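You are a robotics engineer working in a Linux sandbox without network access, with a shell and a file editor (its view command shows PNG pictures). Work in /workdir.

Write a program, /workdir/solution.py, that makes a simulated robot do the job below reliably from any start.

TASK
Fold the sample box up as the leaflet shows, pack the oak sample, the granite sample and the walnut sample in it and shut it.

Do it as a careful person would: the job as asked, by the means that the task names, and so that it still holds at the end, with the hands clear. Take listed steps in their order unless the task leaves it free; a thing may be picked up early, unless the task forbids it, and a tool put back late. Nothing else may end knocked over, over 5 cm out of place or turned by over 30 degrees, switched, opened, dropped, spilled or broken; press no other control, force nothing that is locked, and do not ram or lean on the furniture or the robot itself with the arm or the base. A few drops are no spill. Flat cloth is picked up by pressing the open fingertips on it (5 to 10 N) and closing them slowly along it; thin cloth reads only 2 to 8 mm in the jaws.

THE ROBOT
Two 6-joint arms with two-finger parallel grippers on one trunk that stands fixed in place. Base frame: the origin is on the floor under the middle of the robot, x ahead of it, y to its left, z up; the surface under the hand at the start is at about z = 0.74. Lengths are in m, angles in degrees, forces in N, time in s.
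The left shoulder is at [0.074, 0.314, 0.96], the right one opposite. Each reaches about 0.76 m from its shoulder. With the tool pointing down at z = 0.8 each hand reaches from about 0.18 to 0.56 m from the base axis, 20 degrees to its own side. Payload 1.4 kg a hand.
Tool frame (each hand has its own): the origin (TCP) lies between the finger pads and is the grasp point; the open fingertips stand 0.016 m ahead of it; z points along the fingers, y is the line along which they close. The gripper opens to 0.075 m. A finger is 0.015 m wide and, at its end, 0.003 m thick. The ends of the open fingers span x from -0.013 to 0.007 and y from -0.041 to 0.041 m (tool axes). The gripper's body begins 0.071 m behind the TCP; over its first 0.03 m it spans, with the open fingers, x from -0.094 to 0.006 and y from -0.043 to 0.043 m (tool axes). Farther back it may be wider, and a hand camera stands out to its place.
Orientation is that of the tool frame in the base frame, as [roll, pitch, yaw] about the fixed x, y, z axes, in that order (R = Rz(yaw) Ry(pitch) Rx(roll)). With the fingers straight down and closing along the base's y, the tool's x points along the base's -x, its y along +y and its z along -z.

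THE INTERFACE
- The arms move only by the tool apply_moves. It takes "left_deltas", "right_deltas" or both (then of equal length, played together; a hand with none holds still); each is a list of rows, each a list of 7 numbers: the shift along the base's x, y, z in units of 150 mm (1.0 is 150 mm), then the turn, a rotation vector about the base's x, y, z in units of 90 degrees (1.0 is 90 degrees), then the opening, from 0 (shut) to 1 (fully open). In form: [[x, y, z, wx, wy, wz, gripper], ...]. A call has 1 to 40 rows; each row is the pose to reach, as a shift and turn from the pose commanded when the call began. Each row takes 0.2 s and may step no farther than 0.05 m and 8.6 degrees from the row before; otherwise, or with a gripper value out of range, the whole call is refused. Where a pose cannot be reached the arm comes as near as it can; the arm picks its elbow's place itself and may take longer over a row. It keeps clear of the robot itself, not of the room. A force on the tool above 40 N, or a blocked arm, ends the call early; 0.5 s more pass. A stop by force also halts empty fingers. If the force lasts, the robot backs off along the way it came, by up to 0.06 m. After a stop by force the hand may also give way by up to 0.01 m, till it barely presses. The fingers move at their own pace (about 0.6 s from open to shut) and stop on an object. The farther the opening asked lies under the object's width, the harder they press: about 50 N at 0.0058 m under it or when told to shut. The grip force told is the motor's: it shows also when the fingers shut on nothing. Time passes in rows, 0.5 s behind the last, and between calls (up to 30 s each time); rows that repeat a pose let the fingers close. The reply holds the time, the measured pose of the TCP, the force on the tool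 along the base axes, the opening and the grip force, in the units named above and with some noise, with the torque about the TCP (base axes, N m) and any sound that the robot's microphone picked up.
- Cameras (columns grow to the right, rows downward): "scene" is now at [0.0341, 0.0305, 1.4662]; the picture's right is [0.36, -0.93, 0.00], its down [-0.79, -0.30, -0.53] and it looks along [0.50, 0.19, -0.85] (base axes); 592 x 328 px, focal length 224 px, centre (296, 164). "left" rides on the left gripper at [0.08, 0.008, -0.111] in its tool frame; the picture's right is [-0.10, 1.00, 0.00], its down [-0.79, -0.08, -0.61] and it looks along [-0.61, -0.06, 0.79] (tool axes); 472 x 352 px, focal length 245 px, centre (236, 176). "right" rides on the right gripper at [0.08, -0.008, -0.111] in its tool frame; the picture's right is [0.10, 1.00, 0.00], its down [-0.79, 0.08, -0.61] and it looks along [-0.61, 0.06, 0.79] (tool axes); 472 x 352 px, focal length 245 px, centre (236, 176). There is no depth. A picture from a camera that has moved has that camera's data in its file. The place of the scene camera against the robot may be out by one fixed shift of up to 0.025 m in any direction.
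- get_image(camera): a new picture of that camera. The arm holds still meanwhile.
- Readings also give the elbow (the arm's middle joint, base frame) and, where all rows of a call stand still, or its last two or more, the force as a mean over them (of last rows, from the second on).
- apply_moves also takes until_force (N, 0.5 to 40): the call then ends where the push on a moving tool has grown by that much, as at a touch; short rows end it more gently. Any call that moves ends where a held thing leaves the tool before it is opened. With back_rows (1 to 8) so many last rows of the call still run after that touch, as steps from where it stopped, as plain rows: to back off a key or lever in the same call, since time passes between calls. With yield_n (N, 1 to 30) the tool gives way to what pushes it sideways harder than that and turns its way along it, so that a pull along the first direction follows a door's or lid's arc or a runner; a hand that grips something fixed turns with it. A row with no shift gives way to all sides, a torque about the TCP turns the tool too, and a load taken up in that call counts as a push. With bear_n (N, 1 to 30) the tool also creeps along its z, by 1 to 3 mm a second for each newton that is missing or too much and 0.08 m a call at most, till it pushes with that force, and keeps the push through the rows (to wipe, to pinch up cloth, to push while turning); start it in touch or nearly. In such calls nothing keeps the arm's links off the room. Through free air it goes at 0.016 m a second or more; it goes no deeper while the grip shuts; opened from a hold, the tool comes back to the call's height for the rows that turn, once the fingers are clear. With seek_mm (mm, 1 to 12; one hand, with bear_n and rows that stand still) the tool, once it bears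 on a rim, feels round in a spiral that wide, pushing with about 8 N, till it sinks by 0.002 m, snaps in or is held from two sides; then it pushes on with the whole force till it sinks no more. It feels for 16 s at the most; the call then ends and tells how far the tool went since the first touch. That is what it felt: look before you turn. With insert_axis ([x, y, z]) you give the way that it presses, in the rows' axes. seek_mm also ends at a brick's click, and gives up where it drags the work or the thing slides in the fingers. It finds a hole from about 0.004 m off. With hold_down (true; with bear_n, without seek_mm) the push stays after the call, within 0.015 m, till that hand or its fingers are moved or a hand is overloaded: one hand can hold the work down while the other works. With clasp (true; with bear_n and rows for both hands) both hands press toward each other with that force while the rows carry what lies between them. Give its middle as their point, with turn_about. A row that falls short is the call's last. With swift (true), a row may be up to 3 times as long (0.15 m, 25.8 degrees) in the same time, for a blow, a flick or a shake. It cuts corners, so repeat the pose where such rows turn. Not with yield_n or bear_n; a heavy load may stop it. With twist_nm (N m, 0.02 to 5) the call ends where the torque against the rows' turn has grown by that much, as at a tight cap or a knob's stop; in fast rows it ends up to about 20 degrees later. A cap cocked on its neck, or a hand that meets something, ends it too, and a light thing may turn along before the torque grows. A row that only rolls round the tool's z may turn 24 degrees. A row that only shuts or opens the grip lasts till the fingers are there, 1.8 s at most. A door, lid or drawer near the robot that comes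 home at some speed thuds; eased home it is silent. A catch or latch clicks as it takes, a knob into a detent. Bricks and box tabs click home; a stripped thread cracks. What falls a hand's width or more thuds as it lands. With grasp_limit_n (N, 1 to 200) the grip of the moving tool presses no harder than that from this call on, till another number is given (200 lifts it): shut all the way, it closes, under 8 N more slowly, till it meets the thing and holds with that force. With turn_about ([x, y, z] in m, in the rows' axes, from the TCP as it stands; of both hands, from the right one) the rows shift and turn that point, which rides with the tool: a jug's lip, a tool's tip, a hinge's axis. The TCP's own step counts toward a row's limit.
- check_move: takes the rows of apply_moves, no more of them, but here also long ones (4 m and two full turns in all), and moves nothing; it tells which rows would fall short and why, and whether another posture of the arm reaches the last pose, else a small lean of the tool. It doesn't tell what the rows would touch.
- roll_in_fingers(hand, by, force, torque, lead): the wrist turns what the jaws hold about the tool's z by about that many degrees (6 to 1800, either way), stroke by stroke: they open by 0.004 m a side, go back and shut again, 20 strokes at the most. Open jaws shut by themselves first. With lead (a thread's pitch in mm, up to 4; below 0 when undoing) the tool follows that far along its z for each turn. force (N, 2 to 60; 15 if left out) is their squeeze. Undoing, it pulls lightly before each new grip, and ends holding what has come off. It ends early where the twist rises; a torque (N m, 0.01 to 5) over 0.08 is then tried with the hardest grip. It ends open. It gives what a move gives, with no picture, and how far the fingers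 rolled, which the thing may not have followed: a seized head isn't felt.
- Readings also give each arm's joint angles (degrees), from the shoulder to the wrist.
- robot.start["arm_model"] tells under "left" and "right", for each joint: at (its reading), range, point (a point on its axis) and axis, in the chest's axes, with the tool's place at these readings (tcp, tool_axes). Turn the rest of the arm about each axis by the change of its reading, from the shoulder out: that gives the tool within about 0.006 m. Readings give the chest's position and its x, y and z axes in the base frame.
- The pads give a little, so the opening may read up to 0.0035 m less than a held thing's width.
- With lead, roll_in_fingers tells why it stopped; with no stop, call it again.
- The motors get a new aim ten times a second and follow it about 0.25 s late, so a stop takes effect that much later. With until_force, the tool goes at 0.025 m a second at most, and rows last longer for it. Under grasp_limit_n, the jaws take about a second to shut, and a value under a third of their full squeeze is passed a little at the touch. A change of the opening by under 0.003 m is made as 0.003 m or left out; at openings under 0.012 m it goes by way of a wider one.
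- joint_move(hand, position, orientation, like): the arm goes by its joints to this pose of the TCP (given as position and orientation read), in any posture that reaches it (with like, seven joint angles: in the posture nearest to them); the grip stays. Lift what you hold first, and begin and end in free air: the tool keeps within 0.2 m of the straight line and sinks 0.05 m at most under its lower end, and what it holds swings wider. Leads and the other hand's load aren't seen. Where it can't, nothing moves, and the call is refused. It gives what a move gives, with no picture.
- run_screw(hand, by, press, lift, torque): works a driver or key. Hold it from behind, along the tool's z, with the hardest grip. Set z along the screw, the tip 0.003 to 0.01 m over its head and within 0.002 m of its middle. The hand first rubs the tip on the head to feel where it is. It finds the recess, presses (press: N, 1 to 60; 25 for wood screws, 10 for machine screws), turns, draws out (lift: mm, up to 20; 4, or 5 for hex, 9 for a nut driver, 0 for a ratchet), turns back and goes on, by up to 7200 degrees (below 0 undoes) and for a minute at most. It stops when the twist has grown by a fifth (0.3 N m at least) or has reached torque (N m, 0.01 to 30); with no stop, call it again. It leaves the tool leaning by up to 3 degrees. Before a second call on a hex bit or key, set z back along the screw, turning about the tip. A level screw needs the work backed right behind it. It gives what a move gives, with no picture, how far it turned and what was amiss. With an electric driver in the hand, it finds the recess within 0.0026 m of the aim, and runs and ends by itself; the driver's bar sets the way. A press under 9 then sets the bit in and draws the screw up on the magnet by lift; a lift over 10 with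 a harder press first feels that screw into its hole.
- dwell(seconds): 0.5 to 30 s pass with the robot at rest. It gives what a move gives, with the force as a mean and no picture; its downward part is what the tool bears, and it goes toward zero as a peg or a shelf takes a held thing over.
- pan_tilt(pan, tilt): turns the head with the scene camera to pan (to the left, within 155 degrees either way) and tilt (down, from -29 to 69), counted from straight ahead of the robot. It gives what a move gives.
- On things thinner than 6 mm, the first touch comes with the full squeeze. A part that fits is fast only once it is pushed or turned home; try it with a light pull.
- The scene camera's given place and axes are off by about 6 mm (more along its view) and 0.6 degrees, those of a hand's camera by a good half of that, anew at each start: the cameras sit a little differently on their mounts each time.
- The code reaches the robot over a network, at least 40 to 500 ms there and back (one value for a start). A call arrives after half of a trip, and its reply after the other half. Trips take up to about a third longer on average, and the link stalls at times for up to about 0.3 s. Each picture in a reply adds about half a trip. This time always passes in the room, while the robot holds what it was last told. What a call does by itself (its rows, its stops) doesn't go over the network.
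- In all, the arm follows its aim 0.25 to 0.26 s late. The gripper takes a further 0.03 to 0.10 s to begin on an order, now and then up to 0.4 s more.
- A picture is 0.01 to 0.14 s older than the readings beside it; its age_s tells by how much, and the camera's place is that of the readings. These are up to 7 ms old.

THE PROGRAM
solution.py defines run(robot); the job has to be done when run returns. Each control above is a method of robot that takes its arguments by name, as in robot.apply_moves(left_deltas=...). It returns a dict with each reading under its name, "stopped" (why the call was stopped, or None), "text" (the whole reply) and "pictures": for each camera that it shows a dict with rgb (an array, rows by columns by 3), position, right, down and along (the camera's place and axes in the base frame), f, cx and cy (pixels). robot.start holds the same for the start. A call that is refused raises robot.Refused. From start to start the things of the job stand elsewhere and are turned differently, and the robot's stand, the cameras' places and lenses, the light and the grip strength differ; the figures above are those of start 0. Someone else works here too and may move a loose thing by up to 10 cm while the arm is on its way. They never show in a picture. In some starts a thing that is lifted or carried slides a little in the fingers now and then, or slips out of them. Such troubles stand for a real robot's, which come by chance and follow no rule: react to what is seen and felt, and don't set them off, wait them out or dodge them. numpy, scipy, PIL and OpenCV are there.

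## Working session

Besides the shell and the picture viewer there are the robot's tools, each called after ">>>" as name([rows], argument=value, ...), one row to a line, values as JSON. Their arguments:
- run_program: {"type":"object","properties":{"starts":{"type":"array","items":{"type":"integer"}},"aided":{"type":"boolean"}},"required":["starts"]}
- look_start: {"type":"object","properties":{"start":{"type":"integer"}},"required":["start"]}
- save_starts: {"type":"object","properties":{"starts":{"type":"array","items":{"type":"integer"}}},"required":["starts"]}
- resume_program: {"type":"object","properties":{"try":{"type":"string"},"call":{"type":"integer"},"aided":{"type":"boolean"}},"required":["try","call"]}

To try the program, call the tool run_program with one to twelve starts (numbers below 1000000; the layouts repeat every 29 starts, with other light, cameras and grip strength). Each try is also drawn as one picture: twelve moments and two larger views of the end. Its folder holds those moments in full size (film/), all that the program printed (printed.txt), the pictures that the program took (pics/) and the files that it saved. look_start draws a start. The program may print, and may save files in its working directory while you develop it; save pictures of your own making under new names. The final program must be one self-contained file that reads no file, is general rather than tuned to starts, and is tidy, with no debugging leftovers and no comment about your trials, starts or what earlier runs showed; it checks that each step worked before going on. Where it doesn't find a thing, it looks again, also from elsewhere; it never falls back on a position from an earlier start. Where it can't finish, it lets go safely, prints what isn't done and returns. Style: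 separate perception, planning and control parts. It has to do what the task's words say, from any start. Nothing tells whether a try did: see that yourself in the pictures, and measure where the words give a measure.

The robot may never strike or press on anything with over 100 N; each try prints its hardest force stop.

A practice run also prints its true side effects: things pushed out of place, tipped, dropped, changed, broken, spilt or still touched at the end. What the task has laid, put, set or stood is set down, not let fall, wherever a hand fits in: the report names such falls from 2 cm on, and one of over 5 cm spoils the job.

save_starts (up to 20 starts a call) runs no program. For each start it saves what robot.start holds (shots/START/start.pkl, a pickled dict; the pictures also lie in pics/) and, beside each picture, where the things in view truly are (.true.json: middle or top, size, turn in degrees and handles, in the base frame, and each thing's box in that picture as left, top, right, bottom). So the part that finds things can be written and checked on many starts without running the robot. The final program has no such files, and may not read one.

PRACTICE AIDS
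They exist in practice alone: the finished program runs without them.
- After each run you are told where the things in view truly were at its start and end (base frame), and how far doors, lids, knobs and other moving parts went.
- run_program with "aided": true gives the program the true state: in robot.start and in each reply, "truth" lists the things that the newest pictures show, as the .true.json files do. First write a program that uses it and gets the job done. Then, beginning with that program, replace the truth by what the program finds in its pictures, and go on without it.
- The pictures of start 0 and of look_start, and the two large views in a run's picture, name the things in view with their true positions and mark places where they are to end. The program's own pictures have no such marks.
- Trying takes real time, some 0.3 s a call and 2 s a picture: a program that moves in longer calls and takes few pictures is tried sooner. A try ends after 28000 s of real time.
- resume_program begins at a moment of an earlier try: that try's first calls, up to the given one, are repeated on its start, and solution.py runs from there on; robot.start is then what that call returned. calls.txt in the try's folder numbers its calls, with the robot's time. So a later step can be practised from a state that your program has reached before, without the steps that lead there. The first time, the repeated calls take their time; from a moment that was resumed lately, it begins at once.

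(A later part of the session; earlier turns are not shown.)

```bash
cd /workdir; cat src/geo.py src/ctl.py src/box.py
```

```text
import numpy as np, cv2, pickle, copy
from scipy.ndimage import map_coordinates
from scipy.optimize import least_squares
from collections import namedtuple
from scipy.spatial.transform import Rotation
np.set_printoptions(precision=3,suppress=True,linewidth=170)
X,Y,Z=np.eye(3)
TABLE=0.74
def unit(v):
    v=np.asarray(v,float); return v/np.linalg.norm(v)
def spin(vec):
    return cv2.Rodrigues(np.asarray(vec,float))[0]
def unspin(R):
    return Rotation.from_matrix(R[:3,:3]).as_rotvec()
def pose(p=(0,0,0),R=np.eye(3)):
    T=np.eye(4); T[:3,:3]=R; T[:3,3]=p; return T
def shift(x=0,y=0,z=0):
    return pose(np.array([x,y,z],float)/1000)
def turn(axis,deg,about=(0,0,0)):
    R=spin(unit(axis)*np.radians(deg)); c=np.asarray(about,float)/1000
    return pose(c-R@c,R)
def inverse(T):
    return pose(-T[:3,:3].T@T[:3,3],T[:3,:3].T)
def apply(T,P):
    return np.asarray(P)@T[:3,:3].T+T[:3,3]
def blend(A,B,s):
    return pose(A[:3,3]+s*(B[:3,3]-A[:3,3]),spin(s*unspin(B[:3,:3]@A[:3,:3].T))@A[:3,:3])
def angle_between(A,B):
    return np.degrees(np.linalg.norm(unspin(A[:3,:3]@B[:3,:3].T)))
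def nudge(x):
    return pose(np.asarray(x[:3])/1000,spin(np.radians(x[3:])))
def offset(T):
    return np.r_[T[:3,3]*1000,np.degrees(unspin(T))]
DOWN=pose(R=np.diag([-1.,1,-1]))
JOINTS=[0,1,3,4,5,6]
class Chain:
    def __init__(s,model,chest):
        s.at=np.radians(model['at'])[JOINTS]; s.range=np.radians(model['range'])[JOINTS]
        s.point=apply(chest,np.array(model['point'])[JOINTS]); s.axis=np.array([chest[:3,:3]@unit(a) for a in np.array(model['axis'])[JOINTS]])
        s.tool=chest@pose(model['tcp'],Rotation.from_matrix(np.array(model['tool_axes']).T).as_matrix())
    def corrected(s,x):
        c=copy.copy(s);B=pose(s.point[0])@nudge(x[6:12])@pose(-s.point[0])
        c.at=s.at-np.radians(x[:6]);c.point=apply(B,s.point);c.axis=s.axis@B[:3,:3].T;c.tool=B@s.tool
        return c
    def forward(s,q):
        R=np.eye(3);t=np.zeros(3);pts=np.empty((6,3));axs=np.empty((6,3))
        for i in range(6):
            pts[i]=R@s.point[i]+t;axs[i]=R@s.axis[i]
            Ri=spin(s.axis[i]*(q[i]-s.at[i]))
            t=t+R@(s.point[i]-Ri@s.point[i]);R=R@Ri
        T=pose(t,R)@s.tool
        return T,np.r_[np.cross(axs,T[:3,3]-pts).T,axs.T],pts
    def solve(s,T,q,margin=0.0,rounds=40):
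        q=np.array(q,float);w=np.array([1,1,1,.2,.2,.2])
        for _ in range(rounds):
            T1,J,_=s.forward(q)
            e=w*np.r_[T[:3,3]-T1[:3,3],unspin(T[:3,:3]@T1[:3,:3].T)]
            if np.linalg.norm(e)<1e-4: break
            J=w[:,None]*J
            d=np.linalg.solve(J.T@J+1e-4*np.eye(6),J.T@e)
            q=np.clip(q+d*min(1,0.35/max(np.abs(d).max(),1e-9)),s.range[:,0]+margin,s.range[:,1]-margin)
        return q,np.linalg.norm(e)
    def search(s,T,q=None,margin=0.0):
        az=np.arctan2(*(T[:3,3]-0.2*T[:3,2]-s.point[0])[1::-1])
        best=(None,9)
        seeds=[] if q is None else [q]
        seeds+=[np.r_[az,np.radians(r)] for r in ([20,80,70,90,0],[50,60,10,90,0],[20,100,40,50,-60],[20,100,40,130,60])]
        for q0 in seeds:
            r=s.solve(T,q0,margin)
            if r[1]<best[1]: best=r
            if best[1]<1e-3: break
        return best
STIFF=np.array([80,80,80,11,11,10.])
LAG=np.radians([.3,.7,.5,.4,.55,.45])
class Trouble(Exception): pass
Aim=namedtuple('Aim','T g F M',defaults=(None,np.zeros(3),np.zeros(3)))
DATA=[]
def tip(T,gap=0.0):
    """tool pose whose fingertip (inner face, gap mm from the middle) is at T"""
    return T@shift(0,-gap,-16)
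class Arm:
    def __init__(s,name,start):
        s.name=name
        chest=pose(start['chest position'],Rotation.from_matrix(np.array(start['chest axes']).T).as_matrix())
        s.chain=s.nominal=Chain(start['arm_model'][name],chest); s.fix=np.zeros(18)
        s.read(start); s.sent=s.T.copy(); s.aim=Aim(s.T.copy(),1.0); s.qa=s.q.copy(); s.bias=np.zeros(6); s.way=np.zeros(6); s.lag=LAG.copy(); s.lost=False
    def correct(s,x):
        s.fix=x;s.chain=s.nominal.corrected(x);s.aim=s.aim._replace(T=s.chain.forward(s.qa)[0]);s.T=s.chain.forward(s.q)[0]
    def read(s,r):
        n=s.name
        s.told=pose(r[n+'_position'],Rotation.from_euler('xyz',r[n+'_orientation'],degrees=True).as_matrix())
        s.f=np.array(r.get(n+'_mean force',r[n+'_ft_force'])); s.t=np.array(r[n+'_wrist_torque'])
        s.w=r[n+'_gripper_width']; s.gf=r[n+'_grip_force']
        s.q=s.nominal.solve(s.told,np.radians(r[n+'_joint angles'])[JOINTS])[0]; s.T=s.chain.forward(s.q)[0]
    def command(s,q,way,aim):
        J=s.chain.forward(q)[1]
        qc=q+s.bias+way*s.lag+J.T@np.r_[aim.F,aim.M]/STIFF
        return s.nominal.forward(np.clip(qc,s.chain.range[:,0]+0.005,s.chain.range[:,1]-0.005))[0]
    def extend(s,out,m,q):
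        last,_,q0,way=out[-1] if out else (s.sent,None,s.qa,s.way)
        way=np.clip(way+3*(q-q0)/LAG,-1,1);C=s.command(q,way,m)
        n=int(max(1,np.ceil(np.linalg.norm(C[:3,3]-last[:3,3])/0.048),np.ceil(angle_between(C,last)/8.4)))
        out+=[(blend(last,C,k/n),m,q,way) for k in range(1,n+1)]
    def rows(s,aims,step,deg):
        out=[];a0,q=s.aim,s.qa
        for a in aims:
            if a.g is None: a=a._replace(g=a0.g)
            n=int(max(1,np.ceil(np.linalg.norm(a.T[:3,3]-a0.T[:3,3])*1000/step-1e-6),np.ceil(angle_between(a.T,a0.T)/deg-1e-6),np.ceil(np.linalg.norm(np.subtract(a.F,a0.F))/6)))
            for k in np.arange(1,n+1)/n:
                m=Aim(blend(a0.T,a.T,k),*[np.asarray(x)+k*(np.asarray(y)-x) for x,y in zip(a0[1:],a[1:])])
                q,err=s.chain.solve(m.T,q,0.02)
                if err>0.003: raise Trouble(f'{s.name} cannot reach {m.T[:3,3]} {m.T[:3,2]} q={np.degrees(q).round()} err {err:.3f}')
                s.extend(out,m,q)
            a0=a
        return out
    def swing(s,aim):
        if aim.g is None: aim=aim._replace(g=s.aim.g)
        q1,err=s.chain.search(aim.T,s.qa,0.02)
        if err>0.003: raise Trouble(f'{s.name} cannot reach {aim.T[:3,3]} {aim.T[:3,2]} q={np.degrees(q1).round()} err {err:.3f}')
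        n=int(max(1,np.abs(q1-s.qa).max()/0.1,np.linalg.norm(aim.T[:3,3]-s.aim.T[:3,3])/0.04));out=[]
        for k in np.arange(1,n+1)/n:
            q=s.qa+k*(q1-s.qa);s.extend(out,Aim(s.chain.forward(q)[0],aim.g),q)
        return out
class Rig:
    def __init__(s,robot):
        s.robot=robot; s.shown={}; s.truth={}; s.n=0; s.heard=[]; s.note={}; s.film=[]
        start=dict(robot.start)
        try: mem=pickle.load(open('/workdir/resume.pkl','rb')) if start['clock']>0 else None
        except Exception as e: print('no resume state',e); mem=None
        if mem: start['arm_model']=mem['model']
        s.model=start['arm_model']
        s.L=Arm('left',start); s.R=Arm('right',start); s.take(start); s.n=0; s.states={}
        if mem:
            s.n=mem['n'];s.states=mem['states'];s.truth={**mem['states'][s.n]['truth'],**s.truth}
            for a in (s.L,s.R): a.sent,aim,a.qa,a.bias,a.way,a.lag,fix=mem['states'][s.n][a.name];a.correct(fix);a.aim=Aim(*aim)
            s.note=mem['states'][s.n]['note']
    def save(s):
        s.states[s.n]={a.name:(a.sent,tuple(a.aim),a.qa,a.bias,a.way,a.lag,a.fix) for a in (s.L,s.R)}|{'truth':dict(s.truth),'note':dict(s.note)}
        pickle.dump(dict(model=s.model,states=s.states),open('states.pkl','wb'))
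    def take(s,r):
        s.n+=1
        ex=[l for l in r.get('text','').split('\n') if l and not l.startswith(('left_','right_','chest','head pan','clock','stops so far','left joints','right joints'))]
        if ex and 'pictures' in r and not r['pictures'] or any('click' in l or 'thud' in l for l in ex): print('  says:',ex)
        if 'left_position' in r:
            s.last=r; s.L.read(r); s.R.read(r)
        if r.get('truth'): s.truth.update({t['name']:t for t in r['truth']}); s.seen=[t['name'] for t in r['truth']]
        return r
    def image(s,cam):
        r=s.take(s.robot.get_image(camera=cam));s.save()
        p=r['pictures'][cam];a={'left':s.L,'right':s.R}.get(cam)
        pic=Picture(p)
        if a: pic.q=a.q.copy();pic.mount=inverse(a.told)@pic.T;pic.T=a.T@pic.mount@nudge(a.fix[12:])
        else: pic.T=pic.T@s.note.get('scene',np.eye(4))
        for b in (s.L,s.R):
            for h in (hand_hulls(b.T,b.w) if b is a else arm_hulls(b.T,b.w,b.chain.forward(b.q)[2])): pic.hide(h,3 if b.fix.any() else 8)
        if not a: pic.spread=np.array([2]*3+[.2]*3) if 'scene' in s.note else np.array([15]*3+[.5]*3)
        s.film.append(dict(n=s.n,cam=cam,raw=p,T=pic.T,B=s.note.get('B'),truth=r.get('truth'),hands=[(a.T,a.w,a.chain.forward(a.q)[2]) for a in (s.L,s.R)]));pickle.dump(s.film,open('film.pkl','wb'))
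        return pic
    def head(s,pan,tilt): s.take(s.robot.pan_tilt(pan=pan,tilt=tilt));s.save()
    def wait(s,t): s.take(s.robot.dwell(seconds=t));s.save()
    def play(s,rows,hold=0,**kw):
        n=max(len(r) for r in rows.values())+hold
        rows={a:r+[r[-1]]*(n-len(r)) for a,r in rows.items()}
        for i in range(0,n,40):
            args={a.name+'_deltas':[[*((C[:3,3]-a.sent[:3,3])/0.15).tolist(),*(unspin(C[:3,:3]@a.sent[:3,:3].T)/(np.pi/2)).tolist(),float(np.clip(m.g,0,1))] for C,m,_,_ in r[i:i+40]] for a,r in rows.items()}
            res=s.take(s.robot.apply_moves(**args,**kw))
            for a,r in rows.items(): a.sent,a.aim,a.qa,a.way=r[i:i+40][-1]
            short=[a for a in rows if a.name+' hand out of reach' in res['text']]
            for a in ((s.L,s.R) if res['stopped'] else short):
                J=a.chain.forward(a.q)[1]
                a.sent=a.told.copy() if res['stopped'] else a.nominal.forward(a.q-J.T@np.r_[a.f,a.t]/STIFF)[0]
                a.aim=Aim(a.T.copy(),a.aim.g);a.qa=a.q.copy();a.lost=True
            s.save()
            if res['stopped'] or short: break
        return res
    def move(s,paths,step=25,deg=7,hold=1,**kw):
        return s.play({a:a.rows(w,step,deg) for a,w in paths.items()},hold,**kw)
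    def swing(s,aims,hold=1):
        lost=[a for a in aims if a.lost]
        for a in lost: a.lost=False
        res=s.play({a:a.swing(w) for a,w in aims.items()},hold+bool(lost))
        for a in lost:
            if not a.lost:
                W=a.nominal.forward(a.qa)[0];a.sent=pose(a.sent[:3,3]+a.told[:3,3]-W[:3,3],a.told[:3,:3]@W[:3,:3].T@a.sent[:3,:3]);s.move({a:[a.aim]})
        return res
    def settle(s,*arms):
        for a in arms: a.bias=a.bias+a.qa-a.q
        s.move({a:[a.aim] for a in arms})
    def box(s):
        if 'B' in s.note: return s.note['B']
        b=s.truth['sample box']; yaw=b['yaw']+90
        return pose([*b['centre'][:2],TABLE])@turn(Z,yaw)
    def hinge(s,name): return s.truth['sample box '+name]['now']
    def angles(s):
        ab=lambda n:''.join(w[0] for w in n.split()[2:]).upper()
        b=s.truth.get('sample box')
        return (f"box {b['centre']} {b['yaw']+90} t{b['tilt']} " if b else '')+' '.join(f"{ab(n)}={t['now']:.0f}" for n,t in s.truth.items() if n in s.seen and 'now' in t and (abs(t['now']-s.shown.get(n,0))>.9 and not s.shown.update({n:t['now']})))
    def log(s,tag,*arms):
        B=s.box();t=''
        for a in arms:
            t+=f" | {a.name[0]} tip {np.round(apply(inverse(B)@a.T,[0,0,.016])*1000).astype(int)} err {np.round(B[:3,:3].T@(a.T-a.aim.T)[:3,3]*1000).astype(int)} {np.degrees(B[:3,:3].T@unspin(a.T@a.aim.T.T if 0 else a.T[:3,:3]@a.aim.T[:3,:3].T)).round().astype(int)} F {np.round(B[:3,:3].T@a.f).astype(int)} w{a.w*1000:.0f}"
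        print(f"[{s.n}] {tag}: {s.angles()}{t}")

PARK={'left':pose([.26,.3,1.0])@DOWN,'right':pose([.27,-.46,1.0])@turn(Z,-37)@DOWN}
Panel=namedtuple('Panel','parent about axis outline')
def panels():
    def both(half): return half+[(u,-v) for u,v in half[::-1]]
    P={'floor':Panel(None,None,None,both([(-76.5,101.5),(76.5,101.5)])),
       'front':Panel('floor',(-76.5,0,1.5),Y,both([(-125.6,101),(-76.5,101)])),
       'top':Panel('front',(-125.6,0,1.5),Y,both([(-132.4,98.5),(-125.6,98.5)])),
       'inner':Panel('top',(-132.4,0,1.5),Y,both([(-180.3,96),(-132.4,98.5)])),
       'back':Panel('floor',(76.5,0,1.5),-Y,both([(76.5,100.5),(125.4,100.5)])),
       'lid':Panel('back',(125.4,0,1.5),-Y,both([(125.4,97),(269.5,97)])),
       'tuck':Panel('lid',(269.5,0,1.5),-Y,both([(269.5,91),(310,79.5)]))}
    for s in (1,-1):
        m=lambda pts:[(u,v*s) for u,v in pts][::s]
        P['side',s]=Panel('floor',(0,101.5*s,1.5),X*s,m([(-73.2,150.5),(73.2,150.5),(73.2,101.5),(-73.2,101.5)]))
        P['front ear',s]=Panel(('side',s),(-73.2,0,1.5),Y,m([(-133,103),(-133,139.5),(-114,148.7),(-73.2,148.7),(-73.2,103)]))
        P['back ear',s]=Panel(('side',s),(73.2,0,1.5),-Y,m([(73.2,148),(111,148),(130,138.5),(130,103),(73.2,103)]))
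        P['wing',s]=Panel('lid',(0,97*s,1.5),X*s,m([(131,97),(137,111),(149,123),(173,137.3),(246,137.3),(263,97)]))
    return P
PANELS=panels()
def frame(B,angles,name):
    p=PANELS[name]
    return B if p.parent is None else frame(B,angles,p.parent)@turn(p.axis,angles.get(name,0),p.about)
TRUE={'front':'front wall','top':'wall top','inner':'inner wall','back':'back wall','lid':'lid','tuck':'lid flap',**{(k,s):f"{'left' if s>0 else 'right'} {n}" for s in (1,-1) for k,n in (('side','side'),('front ear','front ear'),('back ear','back ear'),('wing','lid wing'))}}
```

```bash
cd /workdir; cat src/see0.py exp/s1.py
```

```text
class Picture:
    def __init__(s,p):
        s.rgb=p['rgb'];s.f=p['f'];s.c=np.array([p['cx'],p['cy']])-.5
        s.T=pose(p['position'],Rotation.from_matrix(np.c_[p['right'],p['down'],p['along']]).as_matrix())
        a=cv2.GaussianBlur(s.rgb.astype('f4'),(0,0),0.7)+3
        s.chroma=np.log(a[...,0]/a[...,2]);s.light=np.log(a.mean(2));s.free=np.ones(s.light.shape,'u1')
        s.spread=np.array([1.2]*3+[.2]*3)
    def pixels(s,Q): return Q[...,:2]/np.maximum(Q[...,2:],.01)*s.f+s.c
    def rays(s,x): return np.concatenate([(x-s.c)/s.f,np.ones(x.shape[:-1]+(1,))],-1)
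    def hide(s,points,grow=3):
        Q=apply(inverse(s.T),points)
        if Q[:,2].max()>.02:
            hull=cv2.convexHull(s.pixels(Q).clip(-9e3,9e3).astype('i4'))
            cv2.fillConvexPoly(s.free,hull,0);cv2.polylines(s.free,[hull],True,0,2*grow)
def sample(img,x): return map_coordinates(img,[x[...,1],x[...,0]],order=1,mode='nearest')
def hand_hulls(T,width):
    h=width*500
    parts=[[(x,s*(h+y),z) for z,xs,t in rows for x in xs for y in (0,t)] for s in (1,-1) for rows in ([(16,(7,-5),3),(0,(7,-20),6)],[(0,(7,-20),6),(-52,(7,-66),22),(-72,(7,-84),22)])]
    parts.append([(x,y,z) for x in (-94,12) for y in (-62,62) for z in (-69,-100)])
    return [apply(T,np.array(p)/1000) for p in parts]
def cube(p,r): return p+r*(np.indices((2,2,2)).reshape(3,-1).T*2-1)
def arm_hulls(T,width,joints):
    ends=[*joints[1:5],apply(T,[-.044,0,-.1]),apply(T,[.07,0,-.13])]
    return hand_hulls(T,width)+[np.r_[cube(a,.04),cube(b,.04)] for a,b in zip(ends,ends[1:])]
def rim_points(name,step=5):
    poly=np.array(PANELS[name].outline,float);rows=[]
    hinges=[p for k,p in PANELS.items() if p.parent is not None and name in (k,p.parent)]
    for a,b in zip(poly,np.roll(poly,-1,0)):
        n=int(np.linalg.norm(b-a)//step);d=unit(b-a)
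        if any(np.abs(np.cross(np.c_[[a,b],[1.5,1.5]]-h.about,h.axis)).max()<.2 for h in hinges): continue
        rows+=[np.r_[a+(b-a)*(k+.5)/n,0,d,0] for k in range(n)]
    return np.reshape(rows,(-1,6))
NAMES=list(PANELS);HINGES=NAMES[1:]
def lineage(k): return [] if PANELS[k].parent is None else [k]+lineage(PANELS[k].parent)
RIM=np.concatenate([np.c_[r,np.full(len(r),i)] for i,k in enumerate(NAMES) for r in [rim_points(k)]])
MOVED=np.array([[h in lineage(k) for h in HINGES] for k in NAMES])
def all_frames(B,angles):
    F={'floor':B}
    for k in HINGES: p=PANELS[k];F[k]=F[p.parent]@turn(p.axis,angles.get(k,0),p.about)
    return np.array([F[k] for k in NAMES])
def depth(F,rays):
    """distance along each ray (as a multiple of it) to each panel, inf where it misses"""
    out=np.full((len(F),len(rays)),np.inf)
    for i,T in enumerate(F):
        o=-T[:3,3]@T[:3,:3]*1000;d=rays@T[:3,:3]*1000
        t=(1.5-o[2])/np.where(np.abs(d[:,2])<1e-9,1e-9,d[:,2]);q=o[:2]+t[:,None]*d[:,:2]
        a=np.array(PANELS[NAMES[i]].outline,float);e=np.roll(a,-1,0)-a
        inside=((q[:,None,0]-a[:,0])*e[:,1]-(q[:,None,1]-a[:,1])*e[:,0]>=0).all(1)&(t>0)
        out[i,inside]=t[inside]
    return out
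Edges=namedtuple('Edges','x n Q panel bare')
def visible_edges(p,F,rim=RIM):
    i=rim[:,6].astype(int);R=F[i,:3,:3]
    Q=np.einsum('nij,nj->ni',R,rim[:,:3]/1000)+F[i,:3,3];D=np.einsum('nij,nj->ni',R,rim[:,3:6]);up=R[:,:,2]
    out=np.cross(up,D);side=np.cross(Q,D);side*=np.sign((side*out).sum(1))[:,None]
    Q=Q+up*np.where((side*up).sum(1)>0,.003,.0007)[:,None]
    n=side[:,:2]/np.linalg.norm(side[:,:2],axis=1)[:,None];x=p.pixels(Q);H,W=p.free.shape
    ok=(Q[:,2]>.03)&(x[:,0]>4)&(x[:,0]<W-5)&(x[:,1]>4)&(x[:,1]<H-5)
    x,n,Q,i=x[ok],n[ok],Q[ok],i[ok];k=np.arange(len(i))
    t=depth(F,Q);t[i,k]=np.inf;beyond=depth(F,p.rays(x+4*n))
    ok=(t.min(0)>.985)&(sample(p.free,x)>0)&(np.abs(beyond-Q[:,2]).min(0)>.008)
    return Edges(x[ok],n[ok],Q[ok],i[ok],np.isinf(beyond.min(0))[ok])
def contrast(p,e,s):
    G=e.x[:,None]+s[None,:,None]*e.n[:,None];h=1.3*e.n[:,None]
    dc=sample(p.chroma,G-h)-sample(p.chroma,G+h);dl=np.abs(sample(p.light,G-h)-sample(p.light,G+h))
    return np.where(e.bare[:,None],dc,dl)*(sample(p.free,G)>0)
def measure(p,e,reach):
    s=np.arange(-reach-.5,reach+.6,.5);g=contrast(p,e,s)
    k=np.clip((np.minimum(g,.5)*(1-.4*(s/reach)**2)).argmax(1),1,len(s)-2);i=np.arange(len(k));a,b,c=g[i,k-1],g[i,k],g[i,k+1]
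    d=s[k]+.5*np.clip(.5*(a-c)/np.minimum(a-2*b+c,-1e-6),-1.5,1.5)
    return d,(b>np.where(e.bare,.12,.08))&(a>0)&(c>0)
Fit=namedtuple('Fit','B angles sure cameras doubt share')
def fit(pics,B,angles,loose={},box=(10,10,.3,.1,.1,3),reaches=(12,8,5,3,2,2)):
    nh=len(HINGES);spread=np.r_[box,[loose.get(k,1e-3) for k in HINGES],np.ravel([p.spread for p in pics])]
    x=np.zeros(len(spread));a0=np.array([angles.get(k,0.) for k in HINGES])
    def unpack(x): return B@nudge(x[:6]),dict(zip(HINGES,a0+x[6:6+nh])),[p.T@nudge(c) for p,c in zip(pics,x[6+nh:].reshape(-1,6))]
    for reach in reaches:
        B1,A,cams=unpack(x);W=all_frames(B1,A);Js=[];ds=[];ws=[];tried=[]
        for j,(p,T) in enumerate(zip(pics,cams)):
            F=inverse(T)@W;e=visible_edges(p,F);d,ok=measure(p,e,reach);Q=e.Q
            g=np.c_[e.n,-(e.n*Q[:,:2]).sum(1)/Q[:,2]]*p.f/Q[:,2:]
            J=np.zeros((len(Q),len(x)));R=F[0,:3,:3]
            J[:,:6]=np.c_[g@R/1000,np.radians(np.cross(Q-F[0,:3,3],g)@R)]
            for h,k in enumerate(HINGES):
                P=PANELS[k];J[:,6+h]=np.radians(np.cross(Q-apply(F[h+1],np.array(P.about)/1000),g)@(F[h+1,:3,:3]@P.axis))*MOVED[e.panel,h]
            J[:,6+nh+6*j:12+nh+6*j]=-np.c_[g/1000,np.radians(np.cross(Q,g))]
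            Js.append(J[ok]);ds.append(d[ok]);ws.append(np.where(e.bare,1,.4)[ok]);tried.append(len(ok))
        J,d,w0=map(np.concatenate,(Js,ds,ws));dx=np.zeros(len(x));w=w0
        for _ in range(6):
            r=d-J@dx;w=w0/(1+(r/max(.5,reach/5))**2)/max(.7,reach/2)**2
            H=J.T@(w[:,None]*J)+np.diag(spread**-2.);dx=np.linalg.solve(H,J.T@(w*d)-x/spread**2)
        x=x+dx
    B1,A,cams=unpack(x);C=np.linalg.inv(H)
    return Fit(B1,A,dict(zip(HINGES,np.sqrt(np.diag(C))[6:])),cams,C,((np.abs(r)<1).sum(),sum(tried)))
TIPS=np.array([[5.4,39.2,16],[5.4,-39.2,16]])/1000
def find_tips(pics):
    p=pics[0];a=np.exp(np.percentile([q.light for q in pics],70,axis=0)).astype('f4');out=[];r=20;z=6
    for x in p.pixels(apply(inverse(p.mount),TIPS)):
        im=cv2.warpAffine(a,np.array([[1/z,0,x[0]-r],[0,1/z,x[1]-r]]),(2*r*z,2*r*z),flags=cv2.WARP_INVERSE_MAP|cv2.INTER_CUBIC)
        m=(im<(np.median(im[:6*z])+np.percentile(im[-5*z:],15))/2).astype('u1');lab=cv2.connectedComponents(m)[1]
        yy,xx=np.nonzero(lab==np.bincount(lab[-1][lab[-1]>0]).argmax())
        out.append(np.array([xx[yy<=yy.min()+2*z].mean(),yy.min()])/z+x-r)
    return np.array(out)
SPREAD=np.r_[[.7,.7,1,2.5,2.5,2.5],[5]*3,[.4]*3,[3.5]*3,[.4]*3]
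def calibrate(arm,pics,B,slack):
    seen=[]
    for p in pics:
        p.spread=np.array([20]*3+[4]*3);f=fit([p],B,{},box=[1e-3]*6,reaches=(30,20,12,8,5,3,2,2))
        if f.share[0]>60: seen.append((p,inverse(B)@f.cameras[0],np.linalg.cholesky(np.linalg.inv(f.doubt[-6:,-6:]+np.diag([.7]*3+[.15]*3)**2)).T))
    tips=find_tips(pics);p0=pics[0]
    place=lambda x:B@nudge([x[18],x[19],0,0,0,x[20]])
    def res(x):
        c=arm.nominal.corrected(x);K=nudge(x[12:18])
        r=[W@offset(inverse(c.forward(p.q)[0]@p.mount@K)@place(x)@M) for p,M,W in seen]
        return np.r_[np.ravel(r),(p0.pixels(apply(inverse(p0.mount@K),TIPS))-tips).ravel()/.4,x/np.r_[SPREAD,slack,slack,slack/5]]
    o=least_squares(res,np.r_[arm.fix,0,0,0],loss='soft_l1',f_scale=2)
    print(arm.name,len(seen),'views',o.x.round(1),'rms',np.sqrt((o.fun[:-25].reshape(-1,6)**2).mean(0)).round(1))
    arm.correct(o.x[:18]);return place(o.x)
def att(yaw=0,lean=0,pit=0): return turn(Z,yaw)@turn(X,lean)@turn(Y,-pit)@DOWN
def hand(B,u,v,h,yaw=0,lean=0,pit=0): return B@shift(u,v,h)@att(yaw,lean,pit)
def aim(T,gap=0,finger=0,F=(0,0,0),M=(0,0,0),grip=None):
    """fingertip at T; finger=+1/-1: that finger's inner face"""
    C=T@shift(0,-finger*gap/2,-16);F=np.array(F,float)
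    return Aim(C,gap/75 if grip is None else grip,F,np.array(M,float)+np.cross(T[:3,3]-C[:3,3],F))
def up(T,h): return shift(0,0,h)@T
def rise(a,h,g=None): return Aim(up(a.aim.T,h),g)
VIEWS={'right':[(-60,0,130,0,0,0),(-30,-130,100,0,55,25),(-20,110,110,0,-50,30),(0,-60,140,85,0,0),(0,40,140,-85,0,0),(60,-30,130,30,10,30),(-60,-50,100,-40,-10,10),(20,0,150,10,25,5)],
 'left':[(-40,130,140,-60,0,25),(-60,100,110,-90,0,30),(-100,80,120,-20,-30,15),(0,140,130,-100,20,35),(-100,60,100,0,-35,10),(40,130,110,-50,0,45),(-60,180,180,-60,0,15),(20,130,110,30,-45,0),(-60,100,100,-140,35,0)]}
def calib(g,a,B,slack):
    pics=[];B0=pose(B[:3,3])
    for w in VIEWS[a.name]:
        for k in (0,1,2,3):
            T=hand(B0,*w);T[:3,3]+=.03*k*unit((a.chain.point[0]-T[:3,3])*[1,1,0])
            try: g.swing({a:Aim(T,1)});break
            except Trouble as e: pass
        else: print('skip',w);continue
        pics.append(g.image(a.name))
    g.swing({a:Aim(PARK[a.name])})
    g.note['B']=calibrate(a,pics,B,slack);g.save();return g.note['B']
def true_angles(g): return {k:g.truth['sample box '+n]['now'] for k,n in TRUE.items() if 'sample box '+n in g.truth}
def state(g,cams=('scene',),peek=False):
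    pics=[g.image(c) for c in cams];A=true_angles(g)
    if peek: return
    b=g.truth['sample box'];Bt=pose([*b['centre'][:2],TABLE])@turn(Z,b['yaw']+90)
    f=fit(pics,g.note.get('gauge',np.eye(4))@Bt,A,box=(4,4,.3,.1,.1,1),reaches=(6,4,3,2,2));g.note['B']=f.B;g.save()
    return f.B,A
def survey(g,T):
    g.swing({g.R:Aim(T,1)});return state(g,('right',))
def park(g,*arms): g.swing({a:Aim(PARK[a.name]) for a in arms})
def drag(g,B,goal,N=7):
    R=g.R;p0=B[:3,3]+.003*Z;d=np.r_[goal-p0[:2],0];T0=pose(p0)@att(0,0,8);T1=pose(d)@T0;F=-N*Z+.45*N*unit(d)
    g.swing({R:aim(up(T0,70),0)})
    g.move({R:[aim(up(T0,8),0),aim(T0,0),aim(T0,0,F=-N*Z)]},step=15);g.log('pressed',R)
    g.move({R:[aim(T0,0,F=F),aim(T1,0,F=F)]},step=12)
    g.log('dragged',R)
    g.move({R:[aim(T1,0,F=-N*Z),aim(T1,0),aim(up(T1,80),0)]})
def leaning(arm,p,lean,flip=1):
    az=np.degrees(np.arctan2(*(p-arm.chain.point[0])[1::-1]))
    return pose(p)@turn(Z,az)@turn(Y,-lean)@turn(Z,90*flip)@DOWN
def hold(g,arm,T,force=15):
    g.swing({arm:aim(up(T,80),0)})
    g.move({arm:[aim(up(T,8),0),aim(T,0),aim(T,0,F=(0,0,-force))]},step=15)
def let_go(g,arm,h=90):
    g.move({arm:[Aim(arm.aim.T),rise(arm,h)]});park(g,arm)
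def crease_left(g,B,top=86):
    L,R=g.L,g.R;v=B[:3,1]
    hold(g,L,leaning(L,apply(B,[0,.118,.004]),35),9);g.log('hold',L)
    T=lambda y,h=0: hand(B,0,y,h,0,5,0)
    g.swing({R:aim(T(-170,50),75,-1)})
    g.move({R:[aim(T(-163,8),75,-1),aim(T(-163),75,-1,F=-3*Z),aim(T(-151),75,-1,F=-3*Z+1.5*v),aim(T(-151),75,-1,F=5.5*v-3*Z)]},step=12,hold=2);g.log('push',R)
    def P(a,push,depth,lean,pit,lift=2):
        H=B@turn(X,-a,(0,101.5,1.5))
        return aim(pose(apply(H,[0,-.151,0]),B[:3,:3])@att(0,lean,pit)@shift(0,0,depth),75,-1,F=push*H[:3,1]+np.interp(a,[5,25],[.5,1])*lift*H[:3,2])
    f=np.interp
    W=lambda a,push:P(a,push,0,f(a,[40,80],[5,-6]),f(a,[40,80],[0,24]))
    g.move({R:[W(a,f(a,[20,45],[5.5,4.5])) for a in range(4,81,4)]},step=45,hold=1);state(g,peek=1);g.log('up',R,L)
    g.move({R:[W(a,f(a,[15,45],[1.5,4.5])) for a in range(76,3,-6)]+[aim(T(-175,25),75,-1)]},step=45);state(g,peek=1);g.log('down',R,L)
    b=g.truth['sample box'];t=np.degrees(np.arcsin((b['centre'][2]-.7415)/.1015));print('t',t)
    V=lambda a,push=0,lift=2:P(a,push,22,35,f(a,[15,54],[0,15]),lift)
    t=max(t,5)
    g.move({R:[Aim(shift(*(-30*v))@V(t,0,0).T),V(t,0,0),V(t,1,1)]+[V(a,f(a,[t,35],[2,0])) for a in np.linspace(t,54,10)[1:]]},step=25,hold=2);state(g,peek=1);g.log('hooked',R,L)
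    def G(a,gap=0,k=1):
        H=B@turn(X,-a,(0,101.5,1.5))
        return aim(pose(apply(H,[0,-.127,0]),B[:3,:3])@att(0,88-a,f(a,[15,54,80],[0,15,25])),gap,-1,F=1.7*k*H[:3,2]+f(a,[54,70],[0,2])*H[:3,1])
    g.move({R:[G(54,75)]+[G(54,x) for x in (60,45,30,15,0)]},hold=3);state(g,peek=1);g.log('pinch',R,L)
    g.move({R:[G(a) for a in range(58,top+1,4)]},hold=2);state(g,peek=1);g.log('top',R,L)
    g.move({R:[G(a,0,(a-45)/(top-45)) for a in range(top,44,-4)]},hold=2)
    let_go(g,L);state(g,peek=1);g.log('held',R)
def carry(g,C):
    R=g.R
    G=lambda h,a=35:aim(up(side_grip(C,-1,a,25),h))
    g.move({R:[G(70)]},step=15,deg=4);state(g,peek=1);g.log('over',R)
    g.move({R:[G(0)]},step=15);g.note['B']=C;state(g);g.log('down',R);print(offset(inverse(C)@g.box()).round(1))
def side_grip(B,s,a,r,pit=28,hand_angle=None):
    T=frame(B,{('side',s):a},('side',s))@shift(0,s*(101.5+r),1.5)
    return pose(T[:3,3],B[:3,:3])@att(0,-s*(90-(a if hand_angle is None else hand_angle)),pit)
def turn_side(g,B,s,a0,top,r):
    R=g.R;ax=B[:3,0]*s
    def P(a,k=1,**kw): return aim(side_grip(B,s,a,r),**{**dict(gap=0,F=(0,0,-6*k),M=ax*k*min(.35,.1+(a-a0)/100)),**kw})
    g.move({R:[P(a) for a in np.linspace(a0,top,20)]},hold=3);state(g,peek=1);g.log('turned',R)
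    rest=.65*(top-25)+5
    g.move({R:[P(a,k) for a,k in zip(np.linspace(top,rest,8),np.linspace(1,0,8))]+[P(rest,0,gap=25)]},hold=2)
    g.move({R:[rise(R,80)]});state(g);g.log('free',R)
def begin(g):
    L,R=g.L,g.R
    g.head(-25,55);park(g,L,R)
    p=g.image('scene');Bt=g.box();B=calib(g,R,Bt,10)
    g.note['gauge']=pose(B[:3,3]-Bt[:3,3])
    f=fit([p],B,{},box=[1e-3]*6,reaches=(15,10,6,4,3,2,2));g.note['scene']=inverse(p.T)@f.cameras[0];print('scene',offset(g.note['scene']).round(1),f.share)
    return B
def run1(robot):
    g=Rig(robot);L,R=g.L,g.R
    B=begin(g)
    drag(g,B,np.array([.41,-.31]),10);park(g,R)
    B,A=state(g);B1,A=survey(g,hand(B,-40,0,170));print('scene vs hand',offset(inverse(B)@B1).round(1));B=B1;park(g,R)
    g.log('there');B=calib(g,L,B,.7)
    crease_left(g,B)
def fork_side(g,B,s,a,r=25):
    R=g.R;G=side_grip(B,s,a,r,hand_angle=max(a,35))
    g.swing({R:aim(up(G@shift(0,0,-45),30),26)})
    g.move({R:[aim(G@shift(0,0,-45),26),aim(G,26)]},hold=1);g.log('fork',R)
    g.move({R:[aim(G,0)]},hold=4);g.log('pinch',R)
def grip(point,z,x): return pose(np.array(point)/1000,np.c_[x,np.cross(z,x),z])
def place(x,y,yaw): return pose([x,y,TABLE])@turn(Z,yaw)
def yaw_of(B): return np.degrees(np.arctan2(B[1,0],B[0,0]))
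def take(g,arm,G,gap=26,back=50,then=None):
    g.swing({arm:aim(up(G@shift(0,0,-back),30),gap)})
    g.move({arm:[aim(G@shift(0,0,-back),gap),aim(G,gap)]},hold=1)
    g.move({arm:[aim(G if then is None else then,gap),aim(G if then is None else then,0)]},hold=4)
def leave(g,arm,G,gap=26,back=60):
    g.move({arm:[aim(G,gap)]},hold=3);g.move({arm:[aim(G@shift(0,0,-back),gap)]})
def slide(g,B,A,goals,s=-1):
    R=g.R;G=frame(np.eye(4),A,('side',s))@grip((30,s*125,1.5),-s*Y,-X)
    take(g,R,B@G);g.log('took',R)
    g.move({R:[aim(up(C@G,1)) for C in goals]},step=15,deg=4,hold=2);g.log('slid',R)
    leave(g,R,goals[-1]@G)
def tilted(arm,T,deg):
    d=unit((arm.chain.point[0]-T[:3,3])*[1,1,0])
    return pose(T[:3,3],turn(np.cross(Z,d),deg)[:3,:3]@T[:3,:3])
def feasible(arm,aims):
    q=arm.chain.search(aims[0].T,arm.qa,.05)[0]
    for a in aims:
        q,e=arm.chain.solve(a.T,q,.05)
        if e>.002: return False
    return True
def fold_ear(g,B,A,k,top,r=42,h=27):
    R=g.R;end=1 if k[0]=='back ear' else -1;s=k[1]
    S=frame(B,A,('side',s));G=S@grip((end*73.2,s*(100+h),1.5),-s*Y,-end*X)   # x: along the wall into the tray
    finger=1 if G[:3,1]@S[:3,2]>0 else -1
    def P(e,tilt,clear=7,k=1):
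        c,n=np.cos(np.radians(e)),np.sin(np.radians(e))
        along=-r*c-1.5*n;inward=r*n-1.5*c-np.interp(e,[60,95],[6,0])
        gap=max(inward+1.5+clear,4)
        f=k*.14*max(e-A[k0]+10,0)/130/(r/1000)*(n*G[:3,0]+c*S[:3,2]*np.interp(clear,[0,3],[c>0,1]))
        return aim(tilted(R,G@shift(along-7,finger*inward,0),tilt),gap,finger,F=f)
    k0=k
    for tilt in (0,4,8,12,16,20):
        first=P(A[k]-14,tilt,k=0)
        way=[P(e,tilt,np.interp(e,[110,140],[7,0])) for e in np.linspace(A[k],top,22)]
        if feasible(R,[Aim(up(first.T,45))]+way): break
    else: raise Trouble('no reach for ear')
    g.swing({R:Aim(up(first.T,45),first.g)});g.settle(R)
    g.move({R:[first]});g.log(f'ear {tilt}',R)
    g.move({R:way},hold=4);state(g,peek=1);g.log('over',R)
    back=[P(e,tilt,-1.5,k) for e,k in zip(np.linspace(top-10,95,6),np.linspace(.8,0,6))]+[P(80,tilt,8,0)]
    g.move({R:back+[Aim(up(back[-1].T,45))]});R.bias=np.zeros(6)
def roll_aim(B,phi,pair,lean,gap,r=36,k=1,push=0,down=0):
    """tip of the inner finger on the inner wall's outer face"""
    F=frame(np.eye(4),{'front':phi,'top':pair/2,'inner':pair/2},'inner');p=apply(F,[-(132.4+r)/1000,0,0])
    n=F[:3,2];t=-F[:3,0];w=-frame(np.eye(4),{'front':phi},'front')[:3,0]
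    return p,n,t,w
def roll_front(g,B,peek=()):
    R=g.R;u=B[:3,0]
    def H(p,lean): return B@pose(p)@turn(Z,-90)@att(0,lean,np.interp(lean,[0,20],[8,22]))
    def W(phi,pair,lean,gap,N,T,r=36,thick=3,extra=(0,0,0),depth=0):
        p,n,t,w=roll_aim(B,phi,pair,lean,gap,r)
        return aim(H(p,lean)@shift(0,-thick,depth),gap,1,F=B[:3,:3]@(N*n+T*t+np.array(extra)))
    def E(phi,pair,lean,N,T,out=0):
        p,n,t,w=roll_aim(B,phi,pair,lean,60,48+out)
        return aim(H(p,lean)@shift(0,-5.5,12),60,1,F=B[:3,:3]@(N*n+T*t))
    e=E(0,0,20,0,0,15)
    g.swing({R:Aim(up(e.T,40),e.g)})
    g.move({R:[e,E(0,0,20,0,0),E(0,0,20,0,-5.5)]},step=15,hold=2);g.log('edge',R)
    g.move({R:[E(p,p*.8,20,.0026*p*1.0/.06,-np.interp(p,[0,25,45],[5.5,5,2])) for p in range(3,46,3)]},step=30,hold=1);state(g,peek=1);g.log('lifted',R)
    def V(u,z,lean,gap,fu,fz): return aim(H(np.array([u,0,z])/1000,lean),gap,1,F=B[:3,:3]@[fu,0,fz])
    way=[W(phi,pair,lean,gap,N,T,thick=np.interp(phi+pair,[100,180,230],[3,1.5,0])) for phi,pair,lean,gap,N,T in [(52,45,20,60,2.8,.5),(62,55,20,60,3.4,1),(75,72,20,60,4.4,1)]]
    for part in (way+[V(-46,61,16,52,1.5,-6)],[V(-47,50,6,39,.5,-9),V(-48,40,0,34,-1.5,-9)],[V(-48,20,0,34,-3,-7),V(-48,7,0,34,-3,-5)]):
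        g.move({R:part},step=6,hold=1);state(g,peek=1);g.log('roll',R)
    G=H(np.array([-.0731,0,.008]),0)
    g.move({R:[aim(G,6,F=-3*Z),aim(G,0,F=-3*Z)]},step=3,hold=5);state(g,peek=1);g.log('squeezed',R)
    leave(g,R,G,gap=40)
def press_side(g,B,s,a0,top,force):
    R=g.R;inward=-s*B[:3,1]
    def P(a,k=1,off=0):
        S=frame(B,{('side',s):a},('side',s))
        if a<133: p=apply(S,[0,s*.1505,0])-(.007+off/1000)*inward-.0075*Z
        else: p=apply(S,[0,s*.140,0])
        slant=np.interp(a,[125,150],[20,8]);M=np.interp(a,[a0,145,top],[0,.45,force*.038]) if top>146 else .0065*(a-a0)
        F=k*max(M,0)/((.049 if a<133 else .0385)*np.sin(np.radians(max(a-90+slant,12))))
        return aim(pose(p-.005*inward,B[:3,:3])@att(-90*s,0,0),30,F=F*(np.sin(np.radians(slant))*inward-np.cos(np.radians(slant))*Z))
    first=P(a0,0,6)
    g.swing({R:Aim(up(first.T,40),first.g)})
    g.move({R:[first]+[P(a) for a in np.linspace(a0,top,18)]},hold=3);state(g,peek=1);g.log('pressed',R)
    g.move({R:[P(a,k) for a,k in zip(np.linspace(top,90,9),[1,.7,.7,.7,.7,.6,.5,.3,0])]+[P(85,0,6),Aim(up(P(85,0,6).T,40))]})
def turn_side(g,B,s,a0,top=163,r=32,press=22,cap=135):
    R=g.R;ax=B[:3,0]*s;f=np.interp
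    def P(a,k=1,gap=0):
        F=f(a,[a0,110,cap],[4,6,12])*k
        return aim(side_grip(B,s,a,r),gap,F=-F*Z,M=ax*k*(min(.38,.1+(a-a0)/120)-F*r/1000*max(0,-np.cos(np.radians(a)))))
    def Q(a,F):
        T=side_grip(B,s,a,r,hand_angle=cap);n=frame(B,{('side',s):a},('side',s))[:3,2]
        return aim(pose(-.0015*n)@T,12,-1 if T[:3,1]@n>0 else 1,F=-F*Z)
    g.move({R:[P(a) for a in np.linspace(a0,cap,16)]},hold=2);g.log('turned',R)
    g.move({R:[Q(cap,14)]*3+[Q(a,f(a,[cap,top],[14,press])) for a in np.linspace(cap,top,8)]},hold=3);state(g,peek=1);g.log('pressed',R)
    g.move({R:[Q(a,f(a,[cap,top-4,top],[9,12,press])) for a in np.linspace(top,cap,6)]+[P(cap,.7)]},hold=3)
    rest=top-66
    g.move({R:[P(a,k) for a,k in zip(np.linspace(cap,rest,8),np.linspace(.7,0,8))]+[P(rest,0,gap=25)]},hold=2)
    g.move({R:[rise(R,80)]});state(g);g.log('free',R)
def close_side(g,B,s,top=161,xi=43,press=26,u=0,wait=0):
    R=g.R;f=np.interp;inward=-s*B[:3,1];t=np.tan(np.radians(180-top));lam=np.radians(35)
    last=(.1+t*xi)/(np.sin(lam)+t*np.cos(lam))-2.5
    def P(gap,F=0,push=0,dx=0,dz=0):
        T=hand(B,u,s*(101.5-xi-dx),3+dz,0,s*f(gap,[25,70],[35,22]),18)
        return aim(T@shift(-7,s*2.5,0),gap,-s,F=-F*Z+push*inward)
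    g.swing({R:P(75,dx=-12,dz=60)})
    g.move({R:[P(75,dx=-12,dz=10),P(75,dz=4),P(75),P(75,press)]},step=12);g.log('anchored',R)
    gaps=np.linspace(75,last,17);push=lambda x:f(x,[last,35,70],[3,6,0])
    g.move({R:[P(x,press,push(x)) for x in gaps]},hold=4);state(g,peek=1);g.log('closed',R)
    if wait: g.wait(wait);state(g,peek=1);g.log('waited',R)
    g.move({R:[P(x,f(x,[last,40],[press,16]),push(x)/2) for x in gaps[::-1]]+[P(75),P(75,dx=-6,dz=60)]})
def roll_front(g,B):
    R=g.R;f=np.interp
    def H(p,lean): return B@pose(p)@turn(Z,-90)@att(0,lean,f(lean,[0,20],[8,22]))
    def W(phi,wt,iw,r,N,T,lean=20,gap=60,thick=0,depth=0):
        F=frame(np.eye(4),{'front':phi,'top':wt,'inner':iw},'inner');p=apply(F,[-(132.4+r)/1000,0,0])
        return aim(H(p,lean)@shift(-7*(depth==0),-thick,depth),gap,1,F=B[:3,:3]@(N*F[:3,2]-T*F[:3,0]))
    def E(phi,N,T,out=0): return W(phi,min(.4*phi,12),min(.4*phi,10),48+out,N,T,thick=5.5,depth=12)
    def V(u,z,lean,gap,fu,fz): return aim(H(np.array([u,0,z])/1000,lean),gap,1,F=B[:3,:3]@[fu,0,fz])
    e=E(0,0,0,15)
    g.swing({R:Aim(up(e.T,40),e.g)})
    g.move({R:[e,E(0,0,0),E(0,0,-5.5)]},step=15,hold=2);g.log('edge',R)
    parts=[[E(p,f(p,[0,25,65],[0,1.5,3]),-f(p,[0,25,45,65],[5.5,5,2,0])) for p in range(3,64,3)],
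      [W(p,12,10,36,3.5,0,thick=2.5) for p in (70,77,84,90)]+[W(91,wt,12,36,f(wt,[14,25],[5,6.5]),0,thick=f(wt,[12,60],[2.5,1])) for wt in (16,24,32,40,48,56)],
      [W(phi,wt,12,35,7,T,lean,gap) for phi,wt,T,lean,gap in ((90,63,-1,18,56),(87,72,-1,14,50))],
      [V(-43,50,6,42,.5,-8),V(-44,40,0,38,-1.5,-8)],[V(-45,20,0,37,-3,-7),V(-45,7,0,37,-3,-4)]]
    for part in parts:
        g.move({R:part},step=8,hold=1);state(g,peek=1);g.log('roll',R)
    G=H(np.array([-.0731,0,.008]),0)
    g.move({R:[aim(G,6,F=-3*Z),aim(G,0,F=-3*Z)]},step=3,hold=5);state(g,peek=1);g.log('squeezed',R)
    leave(g,R,G,gap=40)
```

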